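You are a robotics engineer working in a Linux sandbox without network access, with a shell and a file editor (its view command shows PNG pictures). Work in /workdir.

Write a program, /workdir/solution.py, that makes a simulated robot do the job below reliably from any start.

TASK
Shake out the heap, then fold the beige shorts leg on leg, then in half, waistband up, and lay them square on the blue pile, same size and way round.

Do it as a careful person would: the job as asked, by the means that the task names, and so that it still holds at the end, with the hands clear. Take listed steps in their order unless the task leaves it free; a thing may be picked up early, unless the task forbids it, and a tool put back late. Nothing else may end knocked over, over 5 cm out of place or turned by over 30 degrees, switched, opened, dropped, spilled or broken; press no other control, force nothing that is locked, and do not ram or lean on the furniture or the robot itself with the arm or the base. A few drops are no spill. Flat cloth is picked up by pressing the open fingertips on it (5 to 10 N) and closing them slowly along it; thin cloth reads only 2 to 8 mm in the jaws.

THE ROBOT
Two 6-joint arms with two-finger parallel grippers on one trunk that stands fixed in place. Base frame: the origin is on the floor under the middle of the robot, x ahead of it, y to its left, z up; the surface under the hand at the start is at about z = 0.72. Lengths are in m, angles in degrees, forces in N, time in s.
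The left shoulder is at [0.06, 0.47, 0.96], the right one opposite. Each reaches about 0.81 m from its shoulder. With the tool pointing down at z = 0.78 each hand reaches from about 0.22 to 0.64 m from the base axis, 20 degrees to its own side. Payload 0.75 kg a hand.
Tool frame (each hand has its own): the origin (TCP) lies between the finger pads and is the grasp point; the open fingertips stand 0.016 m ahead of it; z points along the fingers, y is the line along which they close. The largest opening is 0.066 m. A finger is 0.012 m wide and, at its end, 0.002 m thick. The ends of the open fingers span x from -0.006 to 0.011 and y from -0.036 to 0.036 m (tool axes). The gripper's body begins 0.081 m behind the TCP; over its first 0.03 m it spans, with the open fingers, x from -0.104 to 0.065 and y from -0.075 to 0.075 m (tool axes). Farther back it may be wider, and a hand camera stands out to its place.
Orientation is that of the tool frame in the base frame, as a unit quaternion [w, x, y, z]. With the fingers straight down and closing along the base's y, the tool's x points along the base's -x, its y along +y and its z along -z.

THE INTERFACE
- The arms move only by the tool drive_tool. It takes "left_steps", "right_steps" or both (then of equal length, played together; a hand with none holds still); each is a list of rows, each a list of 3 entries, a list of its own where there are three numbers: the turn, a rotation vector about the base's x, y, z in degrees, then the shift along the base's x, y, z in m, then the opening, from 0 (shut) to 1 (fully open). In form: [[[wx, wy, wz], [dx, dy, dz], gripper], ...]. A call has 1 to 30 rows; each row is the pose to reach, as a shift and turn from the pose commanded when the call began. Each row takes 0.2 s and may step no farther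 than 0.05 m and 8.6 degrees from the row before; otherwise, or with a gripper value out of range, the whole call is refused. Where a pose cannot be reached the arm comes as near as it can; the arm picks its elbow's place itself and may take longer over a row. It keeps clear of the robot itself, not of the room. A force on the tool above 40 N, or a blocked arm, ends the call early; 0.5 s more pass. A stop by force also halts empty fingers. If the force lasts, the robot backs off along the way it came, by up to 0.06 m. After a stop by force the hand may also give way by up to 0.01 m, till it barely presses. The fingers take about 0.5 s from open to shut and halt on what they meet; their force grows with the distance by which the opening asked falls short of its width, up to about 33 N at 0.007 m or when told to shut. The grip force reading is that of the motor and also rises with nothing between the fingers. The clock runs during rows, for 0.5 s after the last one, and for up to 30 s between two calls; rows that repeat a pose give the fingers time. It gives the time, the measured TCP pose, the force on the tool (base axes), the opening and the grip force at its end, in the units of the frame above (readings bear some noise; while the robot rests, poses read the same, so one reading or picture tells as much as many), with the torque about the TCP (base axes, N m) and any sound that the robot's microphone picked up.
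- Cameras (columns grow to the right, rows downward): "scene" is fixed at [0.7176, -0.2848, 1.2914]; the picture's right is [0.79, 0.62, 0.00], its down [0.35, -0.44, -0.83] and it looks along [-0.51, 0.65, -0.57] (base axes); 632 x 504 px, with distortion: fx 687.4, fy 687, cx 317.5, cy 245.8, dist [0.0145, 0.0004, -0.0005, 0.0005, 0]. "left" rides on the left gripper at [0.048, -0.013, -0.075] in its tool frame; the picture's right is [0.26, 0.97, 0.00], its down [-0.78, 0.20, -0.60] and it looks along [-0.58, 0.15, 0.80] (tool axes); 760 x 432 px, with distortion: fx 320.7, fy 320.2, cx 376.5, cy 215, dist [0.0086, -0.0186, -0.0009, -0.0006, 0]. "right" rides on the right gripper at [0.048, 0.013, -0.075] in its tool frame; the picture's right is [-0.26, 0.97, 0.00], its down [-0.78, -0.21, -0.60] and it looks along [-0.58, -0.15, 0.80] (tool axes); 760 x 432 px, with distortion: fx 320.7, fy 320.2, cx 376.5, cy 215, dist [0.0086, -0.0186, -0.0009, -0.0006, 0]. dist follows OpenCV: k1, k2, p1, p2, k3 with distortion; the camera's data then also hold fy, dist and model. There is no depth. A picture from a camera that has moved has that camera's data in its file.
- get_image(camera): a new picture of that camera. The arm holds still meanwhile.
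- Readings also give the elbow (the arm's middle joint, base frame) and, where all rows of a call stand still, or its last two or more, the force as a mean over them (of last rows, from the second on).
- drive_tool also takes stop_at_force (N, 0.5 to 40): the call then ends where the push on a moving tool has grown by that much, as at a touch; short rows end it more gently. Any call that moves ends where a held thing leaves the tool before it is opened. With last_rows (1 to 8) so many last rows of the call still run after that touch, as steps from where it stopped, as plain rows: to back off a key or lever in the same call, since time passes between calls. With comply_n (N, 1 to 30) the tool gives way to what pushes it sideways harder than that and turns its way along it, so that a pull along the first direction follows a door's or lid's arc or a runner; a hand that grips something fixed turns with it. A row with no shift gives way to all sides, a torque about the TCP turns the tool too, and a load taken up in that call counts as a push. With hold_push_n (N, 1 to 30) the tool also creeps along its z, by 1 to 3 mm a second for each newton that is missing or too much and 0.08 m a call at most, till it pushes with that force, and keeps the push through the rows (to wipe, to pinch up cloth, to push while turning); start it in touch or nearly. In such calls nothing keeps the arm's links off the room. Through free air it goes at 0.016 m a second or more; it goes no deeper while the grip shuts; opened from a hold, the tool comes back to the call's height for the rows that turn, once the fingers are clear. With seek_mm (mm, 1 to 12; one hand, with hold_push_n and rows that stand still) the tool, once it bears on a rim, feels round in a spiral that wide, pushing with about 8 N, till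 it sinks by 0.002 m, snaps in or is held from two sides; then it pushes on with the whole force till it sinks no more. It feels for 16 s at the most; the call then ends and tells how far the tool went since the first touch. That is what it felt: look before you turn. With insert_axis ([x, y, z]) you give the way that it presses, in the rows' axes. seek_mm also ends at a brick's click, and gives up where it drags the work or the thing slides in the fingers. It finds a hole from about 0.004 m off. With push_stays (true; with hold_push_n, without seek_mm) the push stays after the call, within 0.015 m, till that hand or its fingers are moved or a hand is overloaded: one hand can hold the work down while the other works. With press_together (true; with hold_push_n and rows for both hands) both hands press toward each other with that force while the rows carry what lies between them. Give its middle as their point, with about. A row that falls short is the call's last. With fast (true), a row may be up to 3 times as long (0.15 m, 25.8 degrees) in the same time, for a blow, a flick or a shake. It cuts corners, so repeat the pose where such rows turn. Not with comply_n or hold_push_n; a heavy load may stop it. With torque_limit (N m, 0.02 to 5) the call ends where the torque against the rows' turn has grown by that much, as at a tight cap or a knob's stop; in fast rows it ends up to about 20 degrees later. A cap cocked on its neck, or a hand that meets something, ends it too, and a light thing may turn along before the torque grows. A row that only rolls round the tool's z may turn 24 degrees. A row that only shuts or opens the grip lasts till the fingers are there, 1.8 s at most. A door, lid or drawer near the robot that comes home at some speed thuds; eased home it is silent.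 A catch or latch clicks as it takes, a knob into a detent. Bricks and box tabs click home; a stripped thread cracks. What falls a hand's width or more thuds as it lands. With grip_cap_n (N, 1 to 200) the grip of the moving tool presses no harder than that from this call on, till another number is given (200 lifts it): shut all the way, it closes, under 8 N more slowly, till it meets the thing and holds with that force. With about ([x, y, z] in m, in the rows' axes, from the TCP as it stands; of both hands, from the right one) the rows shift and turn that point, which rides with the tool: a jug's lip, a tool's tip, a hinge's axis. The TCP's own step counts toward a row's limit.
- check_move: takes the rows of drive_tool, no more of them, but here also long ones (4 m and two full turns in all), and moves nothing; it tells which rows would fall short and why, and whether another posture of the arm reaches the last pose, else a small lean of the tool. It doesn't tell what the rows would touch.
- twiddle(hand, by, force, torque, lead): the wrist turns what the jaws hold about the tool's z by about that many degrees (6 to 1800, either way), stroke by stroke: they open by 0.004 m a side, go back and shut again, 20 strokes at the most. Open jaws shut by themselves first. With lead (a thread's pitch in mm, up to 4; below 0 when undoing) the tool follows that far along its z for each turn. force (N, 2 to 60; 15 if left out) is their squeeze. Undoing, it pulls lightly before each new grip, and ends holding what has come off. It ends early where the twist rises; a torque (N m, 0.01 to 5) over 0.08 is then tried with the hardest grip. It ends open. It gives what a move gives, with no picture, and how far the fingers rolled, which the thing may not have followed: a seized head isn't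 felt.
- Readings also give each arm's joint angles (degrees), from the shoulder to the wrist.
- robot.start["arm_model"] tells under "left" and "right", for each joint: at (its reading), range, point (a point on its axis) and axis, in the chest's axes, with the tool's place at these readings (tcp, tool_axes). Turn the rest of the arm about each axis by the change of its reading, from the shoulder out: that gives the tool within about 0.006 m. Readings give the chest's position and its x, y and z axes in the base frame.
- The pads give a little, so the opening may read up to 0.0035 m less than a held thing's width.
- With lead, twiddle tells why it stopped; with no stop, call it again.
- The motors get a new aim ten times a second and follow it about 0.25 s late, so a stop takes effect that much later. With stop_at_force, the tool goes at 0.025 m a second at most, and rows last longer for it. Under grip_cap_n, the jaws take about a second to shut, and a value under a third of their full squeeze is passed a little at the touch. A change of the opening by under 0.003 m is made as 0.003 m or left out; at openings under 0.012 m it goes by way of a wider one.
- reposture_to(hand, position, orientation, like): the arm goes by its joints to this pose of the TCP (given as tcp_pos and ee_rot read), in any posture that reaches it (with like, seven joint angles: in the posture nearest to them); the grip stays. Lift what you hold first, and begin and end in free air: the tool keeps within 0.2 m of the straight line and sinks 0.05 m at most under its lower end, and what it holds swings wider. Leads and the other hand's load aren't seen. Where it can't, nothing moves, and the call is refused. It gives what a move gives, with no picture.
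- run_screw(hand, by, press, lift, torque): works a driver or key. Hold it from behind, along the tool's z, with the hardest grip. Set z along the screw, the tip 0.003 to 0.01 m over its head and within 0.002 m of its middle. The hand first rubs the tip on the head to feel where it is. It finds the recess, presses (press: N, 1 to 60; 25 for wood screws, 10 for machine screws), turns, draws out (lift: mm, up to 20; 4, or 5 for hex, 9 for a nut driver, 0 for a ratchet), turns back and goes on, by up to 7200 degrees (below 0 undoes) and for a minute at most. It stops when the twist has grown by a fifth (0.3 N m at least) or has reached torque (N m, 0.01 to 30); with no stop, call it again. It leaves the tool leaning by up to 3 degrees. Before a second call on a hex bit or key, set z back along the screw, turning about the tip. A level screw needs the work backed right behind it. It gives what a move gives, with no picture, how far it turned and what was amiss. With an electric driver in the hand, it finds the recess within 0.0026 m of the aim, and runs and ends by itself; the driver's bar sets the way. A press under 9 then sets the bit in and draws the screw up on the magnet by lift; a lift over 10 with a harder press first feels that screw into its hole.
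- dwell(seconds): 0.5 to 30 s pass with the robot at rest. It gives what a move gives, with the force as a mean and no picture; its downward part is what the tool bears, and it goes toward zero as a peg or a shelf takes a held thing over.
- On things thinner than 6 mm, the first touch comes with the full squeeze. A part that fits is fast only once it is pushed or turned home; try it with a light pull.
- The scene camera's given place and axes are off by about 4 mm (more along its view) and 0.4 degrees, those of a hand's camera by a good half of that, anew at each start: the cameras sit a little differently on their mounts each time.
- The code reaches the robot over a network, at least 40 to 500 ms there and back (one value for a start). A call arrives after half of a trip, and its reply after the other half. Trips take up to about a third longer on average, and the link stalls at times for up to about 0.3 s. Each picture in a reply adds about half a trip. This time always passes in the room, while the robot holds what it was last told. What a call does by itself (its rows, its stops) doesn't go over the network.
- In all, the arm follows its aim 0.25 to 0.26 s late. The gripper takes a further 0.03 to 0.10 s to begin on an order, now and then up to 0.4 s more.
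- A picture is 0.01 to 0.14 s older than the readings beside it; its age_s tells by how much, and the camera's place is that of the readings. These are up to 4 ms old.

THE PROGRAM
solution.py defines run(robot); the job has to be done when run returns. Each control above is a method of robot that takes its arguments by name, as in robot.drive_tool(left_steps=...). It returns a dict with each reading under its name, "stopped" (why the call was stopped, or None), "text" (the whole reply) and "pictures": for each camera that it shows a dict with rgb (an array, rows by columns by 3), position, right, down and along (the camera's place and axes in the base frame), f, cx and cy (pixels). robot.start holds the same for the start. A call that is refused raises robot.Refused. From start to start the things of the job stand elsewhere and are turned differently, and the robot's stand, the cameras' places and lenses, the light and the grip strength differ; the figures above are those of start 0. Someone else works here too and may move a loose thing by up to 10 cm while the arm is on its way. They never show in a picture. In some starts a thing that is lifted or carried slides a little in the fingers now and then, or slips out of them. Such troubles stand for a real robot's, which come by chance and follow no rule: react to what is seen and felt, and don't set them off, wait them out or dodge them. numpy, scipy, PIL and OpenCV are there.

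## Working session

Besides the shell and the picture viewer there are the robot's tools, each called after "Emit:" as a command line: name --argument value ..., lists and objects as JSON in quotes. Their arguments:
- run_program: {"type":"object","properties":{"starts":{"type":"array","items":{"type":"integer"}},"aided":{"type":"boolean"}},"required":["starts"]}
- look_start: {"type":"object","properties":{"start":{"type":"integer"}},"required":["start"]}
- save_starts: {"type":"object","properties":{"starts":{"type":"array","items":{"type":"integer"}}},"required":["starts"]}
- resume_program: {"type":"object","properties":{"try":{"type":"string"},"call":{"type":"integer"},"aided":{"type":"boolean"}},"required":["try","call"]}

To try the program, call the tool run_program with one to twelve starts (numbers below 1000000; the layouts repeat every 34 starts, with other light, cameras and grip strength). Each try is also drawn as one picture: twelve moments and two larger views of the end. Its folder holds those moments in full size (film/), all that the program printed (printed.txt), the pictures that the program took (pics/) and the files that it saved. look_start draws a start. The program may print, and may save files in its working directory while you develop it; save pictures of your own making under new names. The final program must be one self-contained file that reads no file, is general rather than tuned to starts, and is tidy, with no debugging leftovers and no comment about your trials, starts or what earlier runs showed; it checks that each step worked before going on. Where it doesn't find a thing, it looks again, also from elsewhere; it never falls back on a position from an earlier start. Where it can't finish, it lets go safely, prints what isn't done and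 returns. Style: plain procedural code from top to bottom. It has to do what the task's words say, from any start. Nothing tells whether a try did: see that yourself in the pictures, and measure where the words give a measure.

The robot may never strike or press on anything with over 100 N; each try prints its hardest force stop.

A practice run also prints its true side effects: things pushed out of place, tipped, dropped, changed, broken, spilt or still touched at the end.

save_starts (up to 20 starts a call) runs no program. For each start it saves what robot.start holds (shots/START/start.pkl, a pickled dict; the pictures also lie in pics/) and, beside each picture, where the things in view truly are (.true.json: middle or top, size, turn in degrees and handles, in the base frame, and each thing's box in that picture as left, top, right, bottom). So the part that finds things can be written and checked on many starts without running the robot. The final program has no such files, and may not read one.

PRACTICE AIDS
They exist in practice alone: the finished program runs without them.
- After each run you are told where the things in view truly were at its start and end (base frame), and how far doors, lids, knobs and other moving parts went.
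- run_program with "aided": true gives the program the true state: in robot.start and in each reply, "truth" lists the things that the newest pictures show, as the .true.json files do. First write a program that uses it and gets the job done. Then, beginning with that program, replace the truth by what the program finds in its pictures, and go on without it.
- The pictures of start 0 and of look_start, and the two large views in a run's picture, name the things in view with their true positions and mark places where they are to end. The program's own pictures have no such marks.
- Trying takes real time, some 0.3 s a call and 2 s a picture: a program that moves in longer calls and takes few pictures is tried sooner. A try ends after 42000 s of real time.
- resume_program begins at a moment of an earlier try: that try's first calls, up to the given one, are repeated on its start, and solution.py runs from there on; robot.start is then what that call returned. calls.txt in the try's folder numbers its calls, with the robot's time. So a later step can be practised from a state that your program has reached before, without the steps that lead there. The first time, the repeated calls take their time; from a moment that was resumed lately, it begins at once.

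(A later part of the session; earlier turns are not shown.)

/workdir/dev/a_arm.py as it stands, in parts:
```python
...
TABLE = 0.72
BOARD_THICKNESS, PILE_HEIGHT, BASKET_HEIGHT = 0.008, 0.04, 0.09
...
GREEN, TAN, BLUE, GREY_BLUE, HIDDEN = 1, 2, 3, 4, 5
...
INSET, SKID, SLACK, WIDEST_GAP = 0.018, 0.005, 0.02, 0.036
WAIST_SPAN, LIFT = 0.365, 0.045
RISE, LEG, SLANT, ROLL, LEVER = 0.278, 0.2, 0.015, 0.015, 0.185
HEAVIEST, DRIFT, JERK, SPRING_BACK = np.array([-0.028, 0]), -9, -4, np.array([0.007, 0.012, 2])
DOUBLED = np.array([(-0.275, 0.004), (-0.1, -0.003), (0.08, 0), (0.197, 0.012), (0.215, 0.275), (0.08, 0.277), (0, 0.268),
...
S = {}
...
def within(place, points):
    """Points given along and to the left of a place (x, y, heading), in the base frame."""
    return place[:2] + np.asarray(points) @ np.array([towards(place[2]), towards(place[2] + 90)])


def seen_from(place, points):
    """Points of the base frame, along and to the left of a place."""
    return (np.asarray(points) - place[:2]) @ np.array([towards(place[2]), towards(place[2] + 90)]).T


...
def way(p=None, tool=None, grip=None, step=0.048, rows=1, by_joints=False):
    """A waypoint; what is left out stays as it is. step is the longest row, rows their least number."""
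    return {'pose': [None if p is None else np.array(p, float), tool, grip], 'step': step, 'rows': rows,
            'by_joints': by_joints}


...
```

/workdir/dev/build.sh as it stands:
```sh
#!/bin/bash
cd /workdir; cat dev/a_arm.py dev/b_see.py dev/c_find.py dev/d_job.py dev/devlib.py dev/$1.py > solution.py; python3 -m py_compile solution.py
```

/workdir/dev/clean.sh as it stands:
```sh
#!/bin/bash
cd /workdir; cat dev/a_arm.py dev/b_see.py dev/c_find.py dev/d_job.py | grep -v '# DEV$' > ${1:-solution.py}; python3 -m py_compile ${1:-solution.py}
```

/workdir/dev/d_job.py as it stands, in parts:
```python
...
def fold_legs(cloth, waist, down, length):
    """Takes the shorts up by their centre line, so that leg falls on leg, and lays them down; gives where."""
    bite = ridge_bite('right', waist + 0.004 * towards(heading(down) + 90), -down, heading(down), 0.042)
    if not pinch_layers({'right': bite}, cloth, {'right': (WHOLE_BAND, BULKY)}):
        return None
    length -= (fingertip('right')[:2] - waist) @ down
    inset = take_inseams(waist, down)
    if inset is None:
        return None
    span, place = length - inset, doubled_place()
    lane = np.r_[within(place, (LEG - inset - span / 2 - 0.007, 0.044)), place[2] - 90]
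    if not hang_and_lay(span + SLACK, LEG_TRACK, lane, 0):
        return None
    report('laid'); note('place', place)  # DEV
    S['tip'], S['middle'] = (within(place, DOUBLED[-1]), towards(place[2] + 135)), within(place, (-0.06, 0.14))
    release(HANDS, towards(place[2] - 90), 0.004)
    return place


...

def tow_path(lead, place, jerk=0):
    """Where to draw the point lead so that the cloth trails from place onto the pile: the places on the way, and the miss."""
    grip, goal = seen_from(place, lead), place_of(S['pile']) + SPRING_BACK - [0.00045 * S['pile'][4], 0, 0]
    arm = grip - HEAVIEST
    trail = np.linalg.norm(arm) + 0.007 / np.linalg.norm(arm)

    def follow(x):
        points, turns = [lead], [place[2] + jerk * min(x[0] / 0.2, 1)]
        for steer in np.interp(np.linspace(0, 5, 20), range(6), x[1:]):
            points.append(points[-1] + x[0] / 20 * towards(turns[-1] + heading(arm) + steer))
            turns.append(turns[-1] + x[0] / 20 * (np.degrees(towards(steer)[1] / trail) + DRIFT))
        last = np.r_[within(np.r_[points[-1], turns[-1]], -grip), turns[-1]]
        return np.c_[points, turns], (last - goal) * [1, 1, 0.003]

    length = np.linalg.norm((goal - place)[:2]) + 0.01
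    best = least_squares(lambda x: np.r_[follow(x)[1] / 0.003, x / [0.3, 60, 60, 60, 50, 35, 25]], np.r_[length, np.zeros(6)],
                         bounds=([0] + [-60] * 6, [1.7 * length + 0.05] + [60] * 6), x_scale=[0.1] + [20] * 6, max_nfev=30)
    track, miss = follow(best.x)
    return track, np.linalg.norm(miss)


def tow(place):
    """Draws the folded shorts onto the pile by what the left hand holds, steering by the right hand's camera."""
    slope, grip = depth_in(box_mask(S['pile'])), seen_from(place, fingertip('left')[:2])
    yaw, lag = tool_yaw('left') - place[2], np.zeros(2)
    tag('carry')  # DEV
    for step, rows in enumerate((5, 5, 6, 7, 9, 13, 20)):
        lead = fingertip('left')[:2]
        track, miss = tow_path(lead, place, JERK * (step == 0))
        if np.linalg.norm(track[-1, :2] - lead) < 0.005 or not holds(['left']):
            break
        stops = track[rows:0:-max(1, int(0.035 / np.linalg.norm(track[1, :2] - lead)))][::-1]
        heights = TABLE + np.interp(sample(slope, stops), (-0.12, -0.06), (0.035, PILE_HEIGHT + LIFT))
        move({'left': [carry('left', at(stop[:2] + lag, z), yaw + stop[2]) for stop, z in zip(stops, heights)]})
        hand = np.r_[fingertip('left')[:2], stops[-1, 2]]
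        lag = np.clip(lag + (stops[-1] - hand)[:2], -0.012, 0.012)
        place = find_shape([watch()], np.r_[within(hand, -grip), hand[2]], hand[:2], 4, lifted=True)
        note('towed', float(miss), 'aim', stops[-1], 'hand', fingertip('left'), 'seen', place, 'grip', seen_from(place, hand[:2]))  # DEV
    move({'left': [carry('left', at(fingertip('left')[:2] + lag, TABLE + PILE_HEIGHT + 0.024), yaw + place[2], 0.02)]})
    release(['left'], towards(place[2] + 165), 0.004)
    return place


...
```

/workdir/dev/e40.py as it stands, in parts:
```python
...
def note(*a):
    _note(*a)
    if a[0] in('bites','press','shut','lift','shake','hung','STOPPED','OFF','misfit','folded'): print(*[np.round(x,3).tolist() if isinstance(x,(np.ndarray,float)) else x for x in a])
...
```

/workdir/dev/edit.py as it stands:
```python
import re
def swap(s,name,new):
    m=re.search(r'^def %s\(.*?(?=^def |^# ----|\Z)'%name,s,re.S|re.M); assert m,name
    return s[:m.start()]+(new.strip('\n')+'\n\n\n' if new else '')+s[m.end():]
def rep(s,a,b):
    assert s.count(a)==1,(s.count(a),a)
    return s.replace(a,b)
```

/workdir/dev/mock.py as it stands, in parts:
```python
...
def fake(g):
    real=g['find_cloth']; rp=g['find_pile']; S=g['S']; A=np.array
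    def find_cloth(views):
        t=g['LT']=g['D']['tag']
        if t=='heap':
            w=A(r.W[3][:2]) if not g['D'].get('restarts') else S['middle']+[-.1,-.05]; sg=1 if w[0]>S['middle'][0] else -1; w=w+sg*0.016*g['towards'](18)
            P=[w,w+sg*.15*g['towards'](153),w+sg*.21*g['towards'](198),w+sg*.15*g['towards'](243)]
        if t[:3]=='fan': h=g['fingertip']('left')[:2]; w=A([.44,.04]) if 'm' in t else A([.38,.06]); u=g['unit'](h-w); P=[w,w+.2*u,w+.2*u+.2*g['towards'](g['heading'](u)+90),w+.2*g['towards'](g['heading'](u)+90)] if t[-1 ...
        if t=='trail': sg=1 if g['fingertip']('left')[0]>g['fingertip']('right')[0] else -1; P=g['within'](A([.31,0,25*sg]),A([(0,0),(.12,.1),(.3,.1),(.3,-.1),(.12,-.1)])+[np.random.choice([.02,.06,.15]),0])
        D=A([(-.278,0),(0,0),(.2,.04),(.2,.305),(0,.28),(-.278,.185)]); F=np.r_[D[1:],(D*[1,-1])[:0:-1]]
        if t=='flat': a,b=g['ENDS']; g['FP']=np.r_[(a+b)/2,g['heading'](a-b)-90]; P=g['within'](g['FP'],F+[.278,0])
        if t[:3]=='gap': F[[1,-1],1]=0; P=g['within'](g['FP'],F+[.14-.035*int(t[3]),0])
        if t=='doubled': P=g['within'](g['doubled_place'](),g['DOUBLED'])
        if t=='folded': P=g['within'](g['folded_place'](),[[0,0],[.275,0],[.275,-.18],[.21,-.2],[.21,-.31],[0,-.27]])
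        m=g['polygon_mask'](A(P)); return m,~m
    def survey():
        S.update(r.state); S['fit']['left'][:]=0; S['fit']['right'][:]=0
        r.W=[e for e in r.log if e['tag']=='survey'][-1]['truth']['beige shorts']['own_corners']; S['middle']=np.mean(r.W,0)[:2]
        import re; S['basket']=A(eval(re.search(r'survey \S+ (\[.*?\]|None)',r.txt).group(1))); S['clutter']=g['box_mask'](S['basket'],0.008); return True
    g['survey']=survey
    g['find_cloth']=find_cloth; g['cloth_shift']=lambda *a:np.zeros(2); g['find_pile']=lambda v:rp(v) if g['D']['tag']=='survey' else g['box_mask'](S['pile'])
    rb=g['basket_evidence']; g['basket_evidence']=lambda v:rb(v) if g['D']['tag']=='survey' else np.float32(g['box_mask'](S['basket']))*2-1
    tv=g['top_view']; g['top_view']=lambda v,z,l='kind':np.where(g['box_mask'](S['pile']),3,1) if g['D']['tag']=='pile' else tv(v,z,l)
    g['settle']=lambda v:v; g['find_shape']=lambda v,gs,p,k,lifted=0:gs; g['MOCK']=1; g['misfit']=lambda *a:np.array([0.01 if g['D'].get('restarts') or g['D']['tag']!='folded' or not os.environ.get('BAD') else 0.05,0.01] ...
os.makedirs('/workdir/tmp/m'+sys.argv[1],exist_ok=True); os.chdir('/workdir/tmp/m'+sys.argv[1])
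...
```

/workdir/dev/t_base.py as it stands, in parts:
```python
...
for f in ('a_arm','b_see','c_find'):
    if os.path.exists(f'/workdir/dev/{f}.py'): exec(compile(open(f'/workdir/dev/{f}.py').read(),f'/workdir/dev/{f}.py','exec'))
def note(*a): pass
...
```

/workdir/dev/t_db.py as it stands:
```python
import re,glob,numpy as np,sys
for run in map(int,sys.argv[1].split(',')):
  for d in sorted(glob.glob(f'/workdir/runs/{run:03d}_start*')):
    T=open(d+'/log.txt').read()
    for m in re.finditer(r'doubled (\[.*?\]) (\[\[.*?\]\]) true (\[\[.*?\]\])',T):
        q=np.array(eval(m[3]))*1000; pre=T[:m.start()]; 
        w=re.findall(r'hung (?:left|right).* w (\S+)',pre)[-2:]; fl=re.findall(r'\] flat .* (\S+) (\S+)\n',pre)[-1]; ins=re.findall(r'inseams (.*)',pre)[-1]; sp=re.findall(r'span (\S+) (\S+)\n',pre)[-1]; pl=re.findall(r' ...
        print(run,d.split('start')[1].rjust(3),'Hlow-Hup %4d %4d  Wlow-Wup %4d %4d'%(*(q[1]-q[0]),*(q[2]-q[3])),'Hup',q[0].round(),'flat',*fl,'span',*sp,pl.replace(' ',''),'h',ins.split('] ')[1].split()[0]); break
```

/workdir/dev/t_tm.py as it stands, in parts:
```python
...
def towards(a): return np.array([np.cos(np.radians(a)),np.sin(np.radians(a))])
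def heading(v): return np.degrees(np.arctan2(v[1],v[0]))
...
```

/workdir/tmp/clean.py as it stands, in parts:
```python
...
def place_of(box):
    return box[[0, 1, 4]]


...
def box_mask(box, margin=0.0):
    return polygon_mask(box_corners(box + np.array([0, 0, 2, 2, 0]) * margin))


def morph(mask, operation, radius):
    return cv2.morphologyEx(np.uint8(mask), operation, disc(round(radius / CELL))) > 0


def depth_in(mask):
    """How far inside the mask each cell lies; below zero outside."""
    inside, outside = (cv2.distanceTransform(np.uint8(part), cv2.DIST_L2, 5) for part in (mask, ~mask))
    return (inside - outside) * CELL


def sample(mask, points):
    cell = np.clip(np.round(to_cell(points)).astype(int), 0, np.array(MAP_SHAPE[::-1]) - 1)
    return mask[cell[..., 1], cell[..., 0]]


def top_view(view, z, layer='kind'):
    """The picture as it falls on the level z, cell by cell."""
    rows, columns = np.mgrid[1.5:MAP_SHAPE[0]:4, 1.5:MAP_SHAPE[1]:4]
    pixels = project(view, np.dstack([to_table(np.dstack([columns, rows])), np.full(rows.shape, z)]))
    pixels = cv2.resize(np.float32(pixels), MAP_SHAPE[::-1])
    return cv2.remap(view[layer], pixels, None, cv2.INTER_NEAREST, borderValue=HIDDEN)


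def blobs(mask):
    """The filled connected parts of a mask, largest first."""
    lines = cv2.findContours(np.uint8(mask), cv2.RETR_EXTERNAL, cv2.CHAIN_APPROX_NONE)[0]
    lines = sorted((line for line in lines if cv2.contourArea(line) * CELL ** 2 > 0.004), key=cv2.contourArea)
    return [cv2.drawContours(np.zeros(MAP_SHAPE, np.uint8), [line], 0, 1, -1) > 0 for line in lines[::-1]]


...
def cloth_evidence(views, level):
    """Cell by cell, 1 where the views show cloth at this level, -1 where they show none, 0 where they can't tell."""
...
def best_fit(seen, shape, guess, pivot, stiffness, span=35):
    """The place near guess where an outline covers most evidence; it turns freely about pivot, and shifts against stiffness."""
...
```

View /workdir/tmp/a.png

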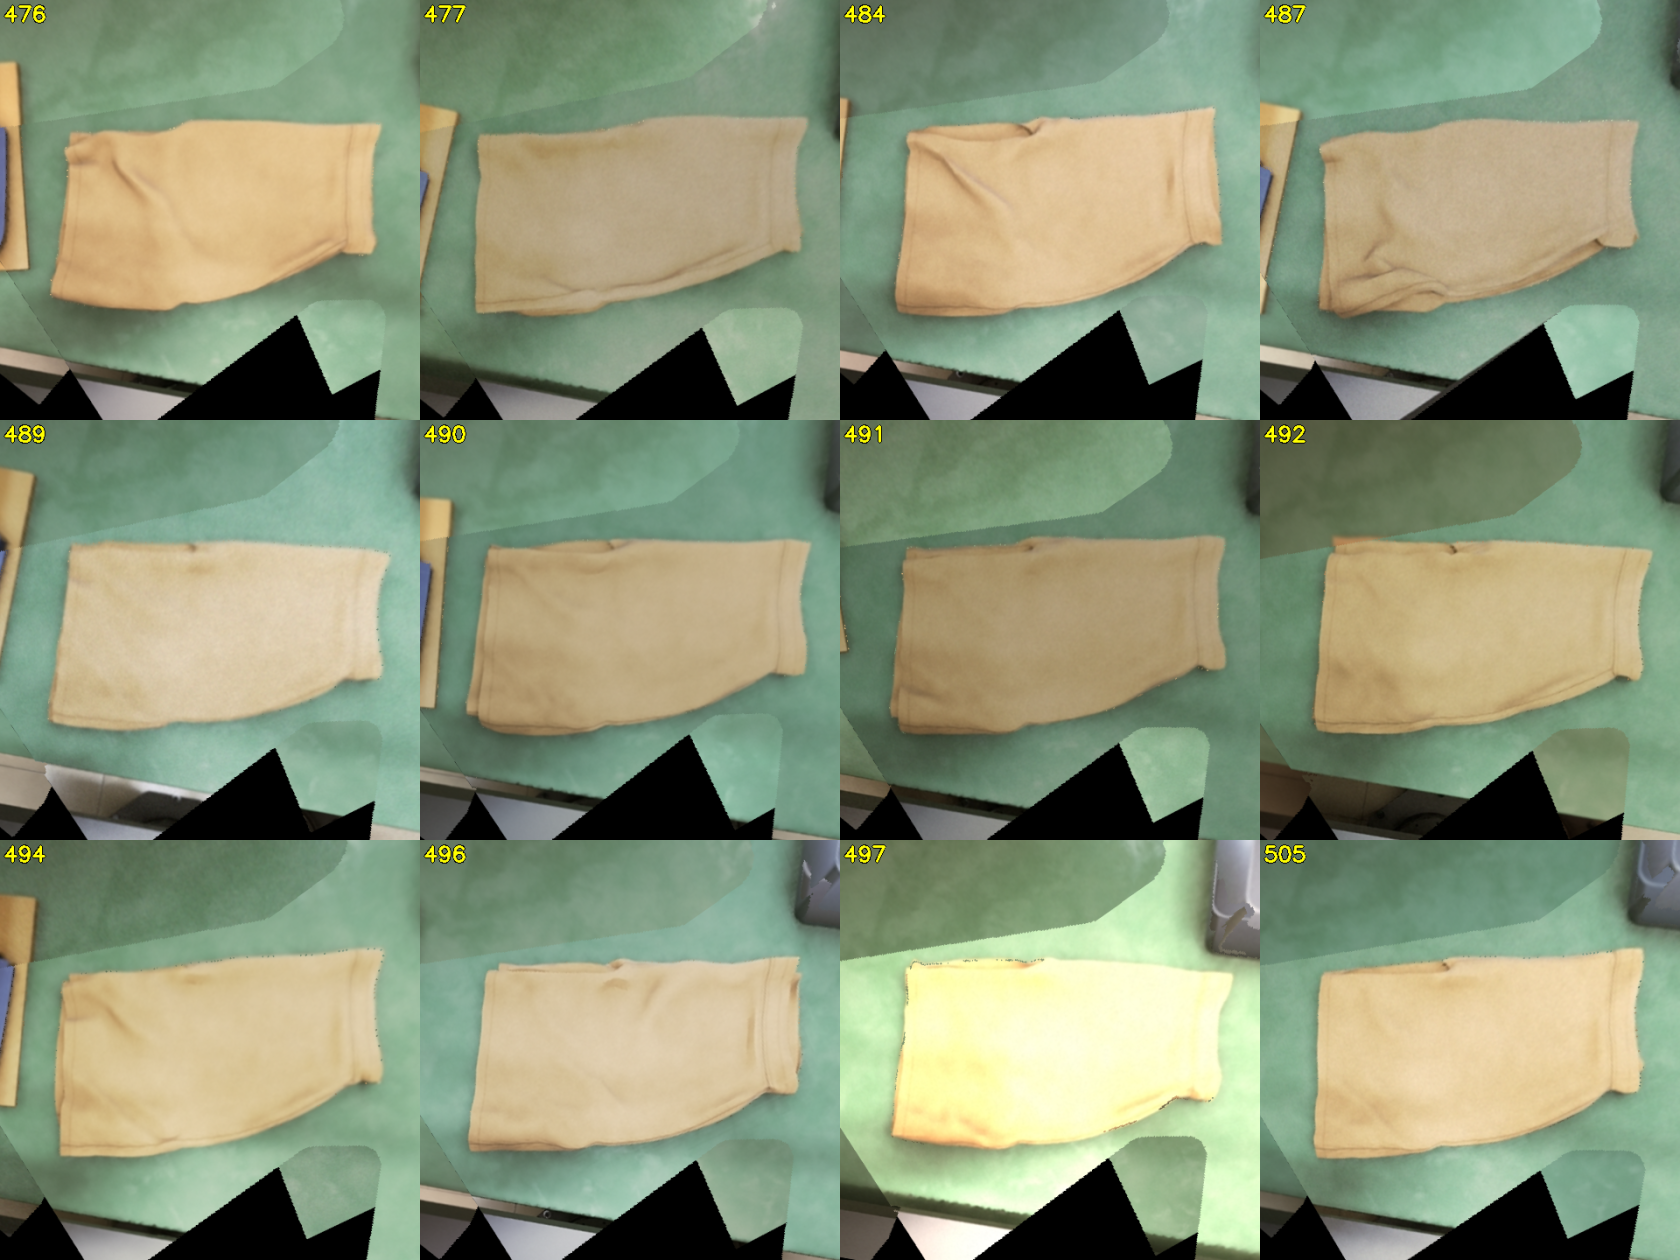

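```bash
cd /workdir; diff dev/d_job_047.py dev/d_job.py; diff dev/a_arm_047.py dev/a_arm.py; python3 dev/t_db.py 47 | cut -c1-70; python3 dev/t_fin.py 47 | cut -c1-140
```

```text
340a341
>     aim = goal
342c343
<         poses = [wall_pose(place) for place in np.linspace(place_of(S['basket']), goal, 5)]
---
>         poses = [wall_pose(place) for place in np.linspace(place_of(S['basket']), aim, 5)]
346c347,348
<         if holds(['right']):
---
>         held = holds(['right'])
>         if held:
353c355,356
<         if np.linalg.norm(S['basket'][:2] - goal[:2]) < 0.025 and abs(S['basket'][4] - goal[2]) < 12:
---
>         miss = goal - place_of(S['basket'])
>         if np.linalg.norm(miss[:2]) < 0.025 and abs(miss[2]) < 12:
354a358
>         aim = aim + held * np.clip(miss, -0.025, 0.025)
564c568
<     scale = min(1, (within(lane, (0, span / 2))[0] - STAND) / max(-track[0][0] * towards(lane[2])[0], CELL))
---
>     scale = min(1, (within(lane, (0, span / 2))[0] - STAND) / max(-min(track)[0] * towards(lane[2])[0], CELL))
620a625
>     inset = np.clip((ends[1] - ends[0]) @ across - 0.205, 0.046, 0.068)
625c630
<             outer = ridge_bite('right', ends[1], across, yaw, SIDE_MARGIN, offs, left)
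---
>             outer = ridge_bite('right', ends[1], across, yaw, inset, offs, left)
758,760c763,765
< def towing_bite(place):
<     """The left hand's pinch over the fold, as near the left edge of the folded shorts as the pile's flank allows."""
<     points = [within(place, S['pile'][2:4] * [-0.5, 0.5] - [0, inset]) for inset in (0.04, 0.06, 0.08, 0.1)]
---
> def towing_bite(place, seen=None, least=0.04):
>     """The left hand's pinch over the fold, as near the left edge of the folded shorts as the pile's flank and what is seen allow."""
>     points = [within(place, S['pile'][2:4] * [-0.5, 0.5] - [0, inset]) for inset in least + np.arange(4) * 0.02]
762c767,768
<     point = next((point for point in points if not sample(flank, point)), points[0])
---
>     beside = within(place * [0, 0, 1], (0.02, 0.022))
>     point = min(points, key=lambda point: 2 * sample(flank, point) + (seen is not None and sample(seen, point + beside) <= 0))
765a772,784
> def pile_faults(views, seen):
>     """What is amiss with the pile and the shorts on top of it, or None."""
>     blue = np.all([top_view(view, TABLE + PILE_HEIGHT / 2) == BLUE for view in views], axis=0)
>     beyond = -depth_in(box_mask(S['pile']))
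>     shorts = morph((seen > 0) & (beyond < 0.06) & box_mask(S['fit']['table'], -0.04), cv2.MORPH_OPEN, 0.006)
>     note('faults', float(beyond[shorts].max(initial=-1)))  # DEV
>     if blobs(blue & (beyond > 0.02) & (beyond < 0.12)):
>         return 'the blue pile has shifted'
>     if (beyond[shorts] > 0.036).any():
>         return 'the shorts lie on the pile, but they stick out over its edge'
>     return None
> 
> 
768c787
<     bite = towing_bite(place)
---
>     bite, inset = towing_bite(place), 0.04
773c792
<     for attempt in range(4):
---
>     for attempt in range(5):
775c794
<             place = tow(place)
---
>             place, inset = tow(place), 0.04
778a798,799
>         level = TABLE + (PILE_HEIGHT + 0.01) * sample(box_mask(S['pile'], 0.035), towing_bite(place)[1])
>         seen = cloth_evidence(views, level + 0.005)
782,785c803,805
<             blue = np.all([top_view(view, TABLE + PILE_HEIGHT / 2) == BLUE for view in views], axis=0)
<             return 'the blue pile has shifted' if blobs(blue & box_mask(S['pile'], 0.12) & ~box_mask(S['pile'], 0.02)) else None
<         bite = towing_bite(place)
<         if attempt == 3 or tow_path(bite[1], place)[1] > 0.4 * miss:
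---
>             return pile_faults(views, seen)
>         bite = towing_bite(place, seen, inset)
>         if attempt == 4 or tow_path(bite[1], place)[1] > 0.4 * miss:
787c807,808
<         pinch({'left': bite}, level=TABLE + (PILE_HEIGHT + 0.01) * sample(box_mask(S['pile'], 0.035), bite[1]))
---
>         pinch({'left': bite}, level=level)
>         inset += 0.025
29c29
< BITE, SWEEP, MARGIN, HEM, SIDE_MARGIN, FIRM = 0.04, 0.025, 0.019, 0.035, 0.068, 0.01
---
> BITE, SWEEP, MARGIN, HEM, FIRM = 0.04, 0.025, 0.019, 0.035, 0.01
31c31
< BOTH_LEGS = {'left': (0.004, BULKY), 'right': (0.004, BULKY)}
---
> BOTH_LEGS = {'left': (0.0036, BULKY), 'right': (0.004, BULKY)}
34c34
< RISE, LEG, SLANT, ROLL, LEVER = 0.278, 0.2, 0.017, 0.008, 0.19
---
> RISE, LEG, SLANT, ROLL, LEVER = 0.278, 0.2, 0.015, 0.015, 0.185
40c40,41
< LEG_TRACK = ((-0.355, 0.34, 0.06), (-0.355, 0.15, 0.035), (-0.15, 0.125, 0.04), (-0.07, 0.055, 0.04), (0, 0.028, 0.04))
---
> LEG_TRACK = ((-0.29, 0.31, 0.05), (-0.355, 0.27, 0.02), (-0.355, 0.23, 0.02), (-0.325, 0.17, 0.035), (-0.28, 0.134, 0.04),
>              (-0.15, 0.11, 0.04), (-0.07, 0.05, 0.04), (0, 0.028, 0.04))
47c48
< NEAT, UNTIDY, CRUMPLED, PATIENCE = 0.025, np.array([0.034, 0.055]), 0.06, 1200
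---
> NEAT, UNTIDY, CRUMPLED, PATIENCE = 0.025, np.array([0.038, 0.044]), 0.06, 1200
47 444 Hlow-Hup    7   24  Wlow-Wup    6   -5 Hup [207. 238.] flat 0.3
47 445 Hlow-Hup   13    6  Wlow-Wup   20    5 Hup [209. 267.] flat 0.3
47 446 Hlow-Hup    7    1  Wlow-Wup   12    7 Hup [208. 259.] flat 0.3
47 447 Hlow-Hup   -5    2  Wlow-Wup   -4   -1 Hup [233. 242.] flat 0.3
47 448 Hlow-Hup    5   87  Wlow-Wup    2    4 Hup [214. 148.] flat 0.3
47 449 Hlow-Hup   15  -36  Wlow-Wup    3   14 Hup [208. 299.] flat 0.3
47 451 Hlow-Hup   17  -47  Wlow-Wup    7  -12 Hup [195. 304.] flat 0.3
47 452 Hlow-Hup  -14   42  Wlow-Wup   -9   -9 Hup [223. 240.] flat 0.3
47 454 Hlow-Hup  -11   26  Wlow-Wup   -7   10 Hup [209. 240.] flat 0.3
47 459 Hlow-Hup   17   -1  Wlow-Wup    1   13 Hup [194. 282.] flat 0.3
47 461 Hlow-Hup   13  -14  Wlow-Wup    4    5 Hup [202. 275.] flat 0.3
47 464 Hlow-Hup   16  -31  Wlow-Wup    7   13 Hup [197. 281.] flat 0.3
47 444 yaw -18 n,r,f,l [-84,329,73,-309] turn  9 own [101,-330,11] tows 4 H [[101,-458],[182,-462]] W [[236,-329],[240,-318]] open 0.31
47 445 yaw  15 n,r,f,l [-36,-13,5,-9]    turn -3 own [3,-5,2]      tows 1 H [[1,-166],[67,-136]] W [[148,-38],[135,-19]] open 0.31
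47 446 yaw   4 n,r,f,l [-5,-8,-2,0]      turn -6 own [-2,-4,1]     tows 2 H [[6,-159],[52,-150]] W [[154,-29],[142,-5]] open 0.31
47 447 yaw -20 n,r,f,l [-1,-10,-9,-1]    turn-10 own [1,7,-2]      tows 2 H [[32,-136],[70,-148]] W [[141,-28],[107,-8]] open 0.31
47 448 yaw  17 n,r,f,l [-28,5,11,25]     turn  7 own [8,4,1]       tows 4 H [[-34,-204],[142,-102]] W [[148,32],[129,2]] open 0.35
47 449 yaw  12 n,r,f,l [-4,-15,9,-1]     turn -5 own [2,-4,0]      tows 2 H [[5,-172],[60,-143]] W [[155,-28],[138,4]] open 0.33
47 451 yaw  11 n,r,f,l [6,-14,2,1]       turn -4 own [0,-4,0]      tows 1 H [[-8,-169],[67,-141]] W [[145,-12],[135,-14]] open 0.33
47 452 yaw   1 n,r,f,l [-2,-8,5,-8]      turn -5 own [-4,-6,1]     tows 1 H [[39,-105],[74,-136]] W [[133,-8],[117,-14]] open 0.31
47 454 yaw -10 n,r,f,l [-31,4,17,1]      turn -7 own [5,-3,0]      tows 1 H [[29,-146],[47,-158]] W [[164,-10],[144,3]] open 0.32
47 459 yaw -11 n,r,f,l [-2,-23,1,2]      turn -3 own [-1,-1,2]     tows 1 H [[12,-154],[60,-135]] W [[156,-15],[135,1]] open 0.32
47 461 yaw -13 n,r,f,l [2,-31,7,-7]      turn -7 own [-9,-4,-3]    tows 1 H [[8,-152],[59,-127]] W [[139,-34],[131,-28]] open 0.32
47 464 yaw  14 n,r,f,l [-11,-13,3,-1]    turn -5 own [2,-7,0]      tows 1 H [[24,-154],[61,-132]] W [[148,-25],[135,-4]] open 0.31
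n,r,f,l,turn,own x y t
mean [ -9.4 -11.8   4.2  -0.2  -4.6   0.2  -2.3   0. ]
per deg [-0.4  0.2  0.1  0.2  0.2  0.2 -0.1  0.1]
sd [13.   9.5  6.1  8.5  3.3  3.9  3.6  1.2] 11
```

```bash
cd /workdir/dev; for f in a_arm b_see c_find d_job; do cp $f.py ${f}_049.py; done; cat > ed50.py <<'EOF'
from edit import *
a,c,d=(open(f'/workdir/dev/{f}_049.py').read() for f in ('a_arm','c_find','d_job'))
a=rep(a,"HEAVIEST, DRIFT, JERK, SPRING_BACK = np.array([-0.028, 0]), -9, -4, np.array([0.007, 0.012, 2])",
"HEAVIEST, JERK, SPRING_BACK = np.array([-0.028, 0]), -4, np.array([-0.002, 0.01, 0.5])\nDRIFT = (0.03, 0.08, 0.13, 0.2), (-40, -90, -90, 0)")
c=swap(c,'find_shape','''
def find_shape(views, guess, pivot, stiffness, rolled=0.0):
    """The place near guess of cloth with the pile's outline, whose near edge may be rolled up by some way."""
    on_pile = sample(box_mask(S['pile']), within(guess, 0.7 * S['shape'])).mean()
    shape = np.maximum(S['shape'], S['shape'].min(0) + [rolled, 0])
    return best_fit(cloth_evidence(views, TABLE + 0.012 + PILE_HEIGHT * on_pile), shape, guess, pivot, stiffness)
''').rstrip('\n')+'\n'
d=rep(d,"4, lifted=True)","4, ROLL)")
d=swap(d,'tow_path','''
def tow_path(lead, place, jerk=0):
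    """Where to draw the point lead so that the cloth trails from place onto the pile: the places on the way, and the miss."""
    grip, goal = seen_from(place, lead), place_of(S['pile']) + SPRING_BACK - [0.00045 * S['pile'][4], 0, 0]
    arm, length = grip - HEAVIEST, np.linalg.norm((goal - place)[:2])
    trail = np.linalg.norm(arm) + 0.007 / np.linalg.norm(arm)
    goal[:2] -= np.interp(length, (0.055, 0.17), (0, RUN_IN)) * towards(goal[2] + 125)

    def follow(x):
        points, turns = [lead], [place[2] + jerk * min(x[0] / 0.2, 1)]
        for steer, drift in zip(np.interp(np.linspace(0, 5, 20), range(6), x[1:]), np.interp(np.linspace(x[0], 0, 20), *DRIFT)):
            points.append(points[-1] + x[0] / 20 * towards(turns[-1] + heading(arm) + steer))
            turns.append(turns[-1] + x[0] / 20 * (np.degrees(towards(steer)[1] / trail) + drift))
        last = np.r_[within(np.r_[points[-1], turns[-1]], -grip), turns[-1]]
        return np.c_[points, turns], (last - goal) * [1, 1, 0.003]

    best = least_squares(lambda x: np.r_[follow(x)[1] / 0.003, x / [0.3, 60, 60, 60, 50, 35, 25]], np.r_[length + 0.01, [0] * 6],
                         bounds=([0] + [-60] * 6, [1.7 * length + 0.06] + [62] * 6), x_scale=[0.1] + [20] * 6, max_nfev=30)
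    track, miss = follow(best.x)
    return track, np.linalg.norm(miss)
''')
a=rep(a,"WAIST_SPAN, LIFT = 0.365, 0.045","WAIST_SPAN, LIFT, RUN_IN = 0.365, 0.045, 0.034")
d=swap(d,'pile_faults','''
def pile_faults(views, seen):
    """What is amiss with the pile and the shorts on top of it, or None."""
    blue = np.all([top_view(view, TABLE + PILE_HEIGHT / 2) == BLUE for view in views], axis=0)
    beyond = -depth_in(box_mask(S['pile']))
    beige = morph((seen > 0) & (beyond < 0.1) & box_mask(S['fit']['table'], -0.04), cv2.MORPH_OPEN, 0.006)
    note('faults', float(beyond[beige].max(initial=-1)))  # DEV
    if blobs(blue & (beyond > 0.02) & (beyond < 0.12)):
        return 'the blue pile has shifted'
    if 0.036 < beyond[beige].max(initial=0) < 0.09:
        return 'the shorts lie on the pile, but they stick out over its edge'
    return None
''')
d=rep(d,"waist + 0.004 * towards(heading(down) + 90)","waist + 0.006 * towards(heading(down) + 90)")
d=rep(d,'''"""The left hand's pinch over the fold, as near the left edge of the folded shorts as the pile's flank and what is seen allow."""''','''"""The left hand's pinch over the fold, as near the shorts' left edge as the pile's flank and the cloth seen there allow."""''')
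for f,s in (('a_arm',a),('c_find',c),('d_job',d)): open(f'/workdir/dev/{f}.py','w').write(s)
EOF
python3 ed50.py; cd /workdir; dev/clean.sh tmp/c.py; awk 'length>132{print FILENAME":"FNR": "length}' tmp/c.py; dev/build.sh e42; cat dev/e42.py; python3 dev/mock.py 181 2>&1 | tail -22 | cut -c1-200
```

```text
tmp/c.py:1212: 133
tmp/c.py:1277: 138
DEV_END=900
def variant(v): return {}
class DevStop(Exception): pass
_record=record
def record(*a):
    _record(*a)
    if S['reply']['time_s']>DEV_END+60*(D['tag'] in('basket','carry','end','final')) and not globals().get('MOCK'): raise DevStop
_so=shake_out
def shake_out():
    D['restarts']=D.get('restarts',-1)+1; note('PASS',D['restarts'])
    return _so()
_pl=pinch_layers
def pinch_layers(bites,cloth,widths,*a):
    r=_pl(bites,cloth,widths,*a); note('layers',r,[round(S['reply'][h+'_width']*1000,1) for h in bites]); return r
_fs=fold_and_stack
def fold_and_stack():
    r=_fs(); note('RESULT',r); return r
_run=run
def run(robot):
    try: _run(robot)
    except DevStop: print('dev stop')
_rp=report
def report(tag_,hands=HANDS):
    _rp(tag_,hands)
    if not globals().get('MOCK') and tag_ in('hung','laid') and not D.get('half'): snap('scene','s_'+tag_)
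_tf=take_fold_line
def take_fold_line(p):
    D['half']=1; return _tf(p)
_fl=fold_legs
def fold_legs(*a):
    D['half']=0; return _fl(*a)
_so2=shake_out
def shake_out():
    D['half']=0; return _so2()
[1|182.7] place [0.57, 0.1, 103.0]
[2|216.4] place [0.43, 0.31, -25.0]
[2|246.7] RESULT the blue pile has shifted
Not done: the blue pile has shifted.
181 time 267 basket
```

Emit:
run_program --starts '[512,516,533,534,535,536,537,538,540,541,542,543]' --aided true

```text
start 512: the program ran to its end; ended at 273 s after 145 calls; force stops 0; side effects: none; picture: runs/050_start512/film.png
truly, at the start (base frame, m): beige shorts middle [0.461, -0.06, 0.753], its own corners (two of the hem, then the upper outer ends) [[0.507, -0.071, 0.721], [0.498, 0.059, 0.721], [0.393, 0.058, 0.726], [0.368, -0.091, 0.722]], the middle of its top edge [0.441, 0.015, 0.721], 18% lying open; folded blue shorts middle [0.447, 0.386, 0.752], turned -108.0 degrees; pile board middle [0.453, 0.39, 0.724], turned -109.0 degrees; folded blue shorts middle [0.454, 0.391, 0.736], turned -111.0 degrees
truly, at the end (base frame, m): beige shorts middle [0.444, 0.41, 0.771], its own corners (two of the hem, then the upper outer ends) [[0.411, 0.226, 0.762], [0.462, 0.239, 0.767], [0.585, 0.324, 0.782], [0.568, 0.352, 0.793]], the middle of its top edge [0.629, 0.485, 0.763], 31% lying open; folded blue shorts middle [0.447, 0.387, 0.752], turned -108.0 degrees; folded blue shorts middle [0.454, 0.391, 0.736], turned -111.0 degrees; pile board middle [0.453, 0.39, 0.724], turned -109.0 degrees; work basket middle [0.626, -0.379, 0.765], turned -24.0 degrees

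start 516: the program ran to its end; ended at 267 s after 153 calls; force stops 0; side effects: none; picture: runs/050_start516/film.png
truly, at the start (base frame, m): beige shorts middle [0.411, 0.189, 0.753], its own corners (two of the hem, then the upper outer ends) [[0.457, 0.179, 0.721], [0.448, 0.309, 0.721], [0.343, 0.307, 0.726], [0.318, 0.159, 0.722]], the middle of its top edge [0.391, 0.265, 0.721], 18% lying open; work basket middle [0.573, -0.131, 0.765], turned -9.0 degrees; folded blue shorts middle [0.401, 0.631, 0.752], turned -74.0 degrees; folded blue shorts middle [0.404, 0.638, 0.736], turned -76.0 degrees; pile board middle [0.403, 0.637, 0.724], turned -75.0 degrees
truly, at the end (base frame, m): beige shorts middle [0.402, 0.643, 0.772], its own corners (two of the hem, then the upper outer ends) [[0.489, 0.568, 0.762], [0.533, 0.558, 0.742], [0.564, 0.644, 0.751], [0.547, 0.638, 0.787]], the middle of its top edge [0.515, 0.792, 0.755], 31% lying open; folded blue shorts middle [0.399, 0.631, 0.752], turned -74.0 degrees; folded blue shorts middle [0.404, 0.638, 0.736], turned -76.0 degrees; pile board middle [0.403, 0.637, 0.724], turned -75.0 degrees

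start 533: the program ran to its end; ended at 902 s after 474 calls; force stops 0; side effects: none; picture: runs/050_start533/film.png
truly, at the start (base frame, m): beige shorts middle [0.461, 0.09, 0.753], its own corners (two of the hem, then the upper outer ends) [[0.507, 0.079, 0.721], [0.498, 0.209, 0.721], [0.393, 0.208, 0.726], [0.368, 0.059, 0.722]], the middle of its top edge [0.441, 0.165, 0.721], 18% lying open
truly, at the end (base frame, m): beige shorts middle [0.481, 0.026, 0.743], its own corners (two of the hem, then the upper outer ends) [[0.352, 0.053, 0.721], [0.506, -0.019, 0.723], [0.384, 0.141, 0.731], [0.628, 0.036, 0.722]], the middle of its top edge [0.564, 0.08, 0.745], 22% lying open
dev stop

start 534: the program ran to its end; ended at 246 s after 138 calls; force stops 1, the hardest at 40 N; side effects: none; picture: runs/050_start534/film.png
truly, at the start (base frame, m): beige shorts middle [0.499, 0.081, 0.753], its own corners (two of the hem, then the upper outer ends) [[0.453, 0.091, 0.721], [0.462, -0.039, 0.721], [0.567, -0.037, 0.726], [0.592, 0.111, 0.722]], the middle of its top edge [0.519, 0.005, 0.721], 18% lying open; folded blue shorts middle [0.476, 0.476, 0.752], turned -88.0 degrees; folded blue shorts middle [0.482, 0.483, 0.736], turned -90.0 degrees; pile board middle [0.48, 0.482, 0.724], turned -89.0 degrees
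truly, at the end (base frame, m): beige shorts middle [0.471, 0.51, 0.774], its own corners (two of the hem, then the upper outer ends) [[0.477, 0.307, 0.741], [0.643, 0.491, 0.759], [0.603, 0.521, 0.767], [0.593, 0.448, 0.789]], the middle of its top edge [0.604, 0.613, 0.77], 31% lying open; folded blue shorts middle [0.476, 0.477, 0.752], turned -88.0 degrees; folded blue shorts middle [0.481, 0.483, 0.736], turned -90.0 degrees; pile board middle [0.48, 0.482, 0.724], turned -89.0 degrees
Not done: the folded shorts lie 3.2 cm off the pile.

start 535: the program ran to its end; ended at 917 s after 541 calls; force stops 0; side effects: none; picture: runs/050_start535/film.png
truly, at the start (base frame, m): beige shorts middle [0.461, 0.09, 0.753], its own corners (two of the hem, then the upper outer ends) [[0.507, 0.079, 0.721], [0.498, 0.209, 0.721], [0.393, 0.208, 0.726], [0.368, 0.059, 0.722]], the middle of its top edge [0.441, 0.165, 0.721], 18% lying open; work basket middle [0.655, -0.227, 0.765], turned 23.0 degrees
truly, at the end (base frame, m): beige shorts middle [0.509, -0.003, 0.753], its own corners (two of the hem, then the upper outer ends) [[0.344, -0.044, 0.722], [0.557, 0.085, 0.724], [0.536, 0.111, 0.731], [0.489, -0.046, 0.726]], the middle of its top edge [0.539, -0.01, 0.721], 22% lying open
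dev stop

start 536: the program ran to its end; ended at 346 s after 169 calls; force stops 0; side effects: none; picture: runs/050_start536/film.png
truly, at the start (base frame, m): beige shorts middle [0.449, 0.031, 0.753], its own corners (two of the hem, then the upper outer ends) [[0.403, 0.041, 0.721], [0.412, -0.089, 0.721], [0.517, -0.087, 0.726], [0.542, 0.061, 0.722]], the middle of its top edge [0.469, -0.045, 0.721], 18% lying open; work basket middle [0.585, -0.339, 0.765], turned -5.0 degrees
truly, at the end (base frame, m): beige shorts middle [0.45, 0.503, 0.771], its own corners (two of the hem, then the upper outer ends) [[0.446, 0.34, 0.761], [0.461, 0.328, 0.756], [0.572, 0.406, 0.769], [0.558, 0.423, 0.79]], the middle of its top edge [0.636, 0.544, 0.756], 31% lying open; folded blue shorts middle [0.438, 0.487, 0.752], turned -109.0 degrees; folded blue shorts middle [0.454, 0.479, 0.736], turned -114.0 degrees; pile board middle [0.453, 0.479, 0.724], turned -113.0 degrees; work basket middle [0.585, -0.338, 0.765], turned -5.0 degrees

start 537: the program ran to its end; ended at 277 s after 137 calls; force stops 0; side effects: none; picture: runs/050_start537/film.png
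truly, at the start (base frame, m): beige shorts middle [0.411, 0.039, 0.753], its own corners (two of the hem, then the upper outer ends) [[0.457, 0.029, 0.721], [0.448, 0.159, 0.721], [0.343, 0.157, 0.726], [0.318, 0.009, 0.722]], the middle of its top edge [0.391, 0.115, 0.721], 18% lying open; work basket middle [0.56, -0.316, 0.765], turned 7.0 degrees; folded blue shorts middle [0.385, 0.529, 0.752], turned -91.0 degrees
truly, at the end (base frame, m): beige shorts middle [0.374, 0.544, 0.771], its own corners (two of the hem, then the upper outer ends) [[0.444, 0.385, 0.765], [0.461, 0.418, 0.776], [0.525, 0.501, 0.769], [0.503, 0.496, 0.797]], the middle of its top edge [0.519, 0.669, 0.78], 30% lying open; folded blue shorts middle [0.385, 0.53, 0.752], turned -91.0 degrees; folded blue shorts middle [0.391, 0.536, 0.736], turned -93.0 degrees; pile board middle [0.389, 0.535, 0.724], turned -92.0 degrees; work basket middle [0.559, -0.314, 0.765], turned 6.0 degrees

start 538: the program ran to its end; ended at 304 s after 138 calls; force stops 0; side effects: none; picture: runs/050_start538/film.png
truly, at the start (base frame, m): beige shorts middle [0.449, 0.081, 0.753], its own corners (two of the hem, then the upper outer ends) [[0.403, 0.091, 0.721], [0.412, -0.039, 0.721], [0.517, -0.037, 0.726], [0.542, 0.111, 0.722]], the middle of its top edge [0.469, 0.005, 0.721], 18% lying open; folded blue shorts middle [0.43, 0.508, 0.752], turned -79.0 degrees; pile board middle [0.433, 0.514, 0.724], turned -80.0 degrees; folded blue shorts middle [0.434, 0.516, 0.736], turned -82.0 degrees; work basket middle [0.613, -0.261, 0.765], turned 26.0 degrees
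truly, at the end (base frame, m): beige shorts middle [0.399, 0.534, 0.768], its own corners (two of the hem, then the upper outer ends) [[0.472, 0.382, 0.747], [0.523, 0.409, 0.746], [0.543, 0.501, 0.757], [0.541, 0.541, 0.775]], the middle of its top edge [0.509, 0.679, 0.746], 30% lying open; folded blue shorts middle [0.366, 0.545, 0.751], turned -77.0 degrees; folded blue shorts middle [0.434, 0.516, 0.736], turned -82.0 degrees; pile board middle [0.433, 0.515, 0.724], turned -80.0 degrees
Not done: the folded shorts lie 2.8 cm off the pile.

start 540: the program ran to its end; ended at 247 s after 137 calls; force stops 0; side effects: none; picture: runs/050_start540/film.png
truly, at the start (base frame, m): beige shorts middle [0.449, 0.081, 0.753], its own corners (two of the hem, then the upper outer ends) [[0.403, 0.091, 0.721], [0.412, -0.039, 0.721], [0.517, -0.037, 0.726], [0.542, 0.111, 0.722]], the middle of its top edge [0.469, 0.005, 0.721], 18% lying open; folded blue shorts middle [0.386, 0.464, 0.752], turned -100.0 degrees; folded blue shorts middle [0.393, 0.469, 0.736], turned -103.0 degrees; pile board middle [0.391, 0.469, 0.724], turned -101.0 degrees
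truly, at the end (base frame, m): beige shorts middle [0.382, 0.483, 0.771], its own corners (two of the hem, then the upper outer ends) [[0.4, 0.298, 0.772], [0.432, 0.317, 0.773], [0.514, 0.429, 0.775], [0.507, 0.415, 0.781]], the middle of its top edge [0.549, 0.586, 0.773], 30% lying open; folded blue shorts middle [0.386, 0.465, 0.752], turned -100.0 degrees; folded blue shorts middle [0.393, 0.47, 0.736], turned -103.0 degrees; pile board middle [0.391, 0.469, 0.724], turned -101.0 degrees

start 541: the program ran to its end; ended at 272 s after 140 calls; force stops 0; side effects: none; picture: runs/050_start541/film.png
truly, at the start (base frame, m): beige shorts middle [0.461, 0.039, 0.753], its own corners (two of the hem, then the upper outer ends) [[0.507, 0.029, 0.721], [0.498, 0.159, 0.721], [0.393, 0.157, 0.726], [0.368, 0.009, 0.722]], the middle of its top edge [0.441, 0.115, 0.721], 18% lying open; work basket middle [0.601, -0.261, 0.765], turned -21.0 degrees; folded blue shorts middle [0.427, 0.54, 0.752], turned -106.0 degrees
truly, at the end (base frame, m): beige shorts middle [0.43, 0.553, 0.77], its own corners (two of the hem, then the upper outer ends) [[0.418, 0.36, 0.748], [0.477, 0.386, 0.767], [0.548, 0.468, 0.759], [0.553, 0.484, 0.793]], the middle of its top edge [0.6, 0.647, 0.772], 32% lying open; folded blue shorts middle [0.419, 0.548, 0.752], turned -104.0 degrees; folded blue shorts middle [0.434, 0.545, 0.736], turned -108.0 degrees; pile board middle [0.433, 0.544, 0.724], turned -107.0 degrees

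start 542: the program ran to its end; ended at 275 s after 143 calls; force stops 0; side effects: none; picture: runs/050_start542/film.png
truly, at the start (base frame, m): beige shorts middle [0.461, 0.04, 0.753], its own corners (two of the hem, then the upper outer ends) [[0.507, 0.029, 0.721], [0.498, 0.159, 0.721], [0.393, 0.158, 0.726], [0.368, 0.009, 0.722]], the middle of its top edge [0.441, 0.115, 0.721], 18% lying open
truly, at the end (base frame, m): beige shorts middle [0.388, 0.543, 0.77], its own corners (two of the hem, then the upper outer ends) [[0.417, 0.353, 0.75], [0.462, 0.385, 0.769], [0.541, 0.498, 0.767], [0.515, 0.501, 0.791]], the middle of its top edge [0.532, 0.671, 0.787], 32% lying open; folded blue shorts middle [0.4, 0.53, 0.752], turned -91.0 degrees; pile board middle [0.405, 0.535, 0.724], turned -92.0 degrees

start 543: the program ran to its end; ended at 723 s after 334 calls; force stops 0; side effects: none; picture: runs/050_start543/film.png
truly, at the start (base frame, m): beige shorts middle [0.449, 0.181, 0.753], its own corners (two of the hem, then the upper outer ends) [[0.403, 0.191, 0.721], [0.412, 0.061, 0.721], [0.517, 0.063, 0.726], [0.542, 0.211, 0.722]], the middle of its top edge [0.469, 0.105, 0.721], 18% lying open; folded blue shorts middle [0.43, 0.571, 0.752], turned -82.0 degrees; folded blue shorts middle [0.434, 0.578, 0.736], turned -85.0 degrees; pile board middle [0.433, 0.577, 0.724], turned -83.0 degrees
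truly, at the end (base frame, m): beige shorts middle [0.408, 0.571, 0.776], its own corners (two of the hem, then the upper outer ends) [[0.495, 0.457, 0.782], [0.466, 0.41, 0.756], [0.55, 0.555, 0.79], [0.555, 0.604, 0.775]], the middle of its top edge [0.396, 0.525, 0.777], 29% lying open; folded blue shorts middle [0.429, 0.571, 0.752], turned -82.0 degrees; folded blue shorts middle [0.434, 0.578, 0.736], turned -85.0 degrees; pile board middle [0.433, 0.577, 0.724], turned -83.0 degrees
```

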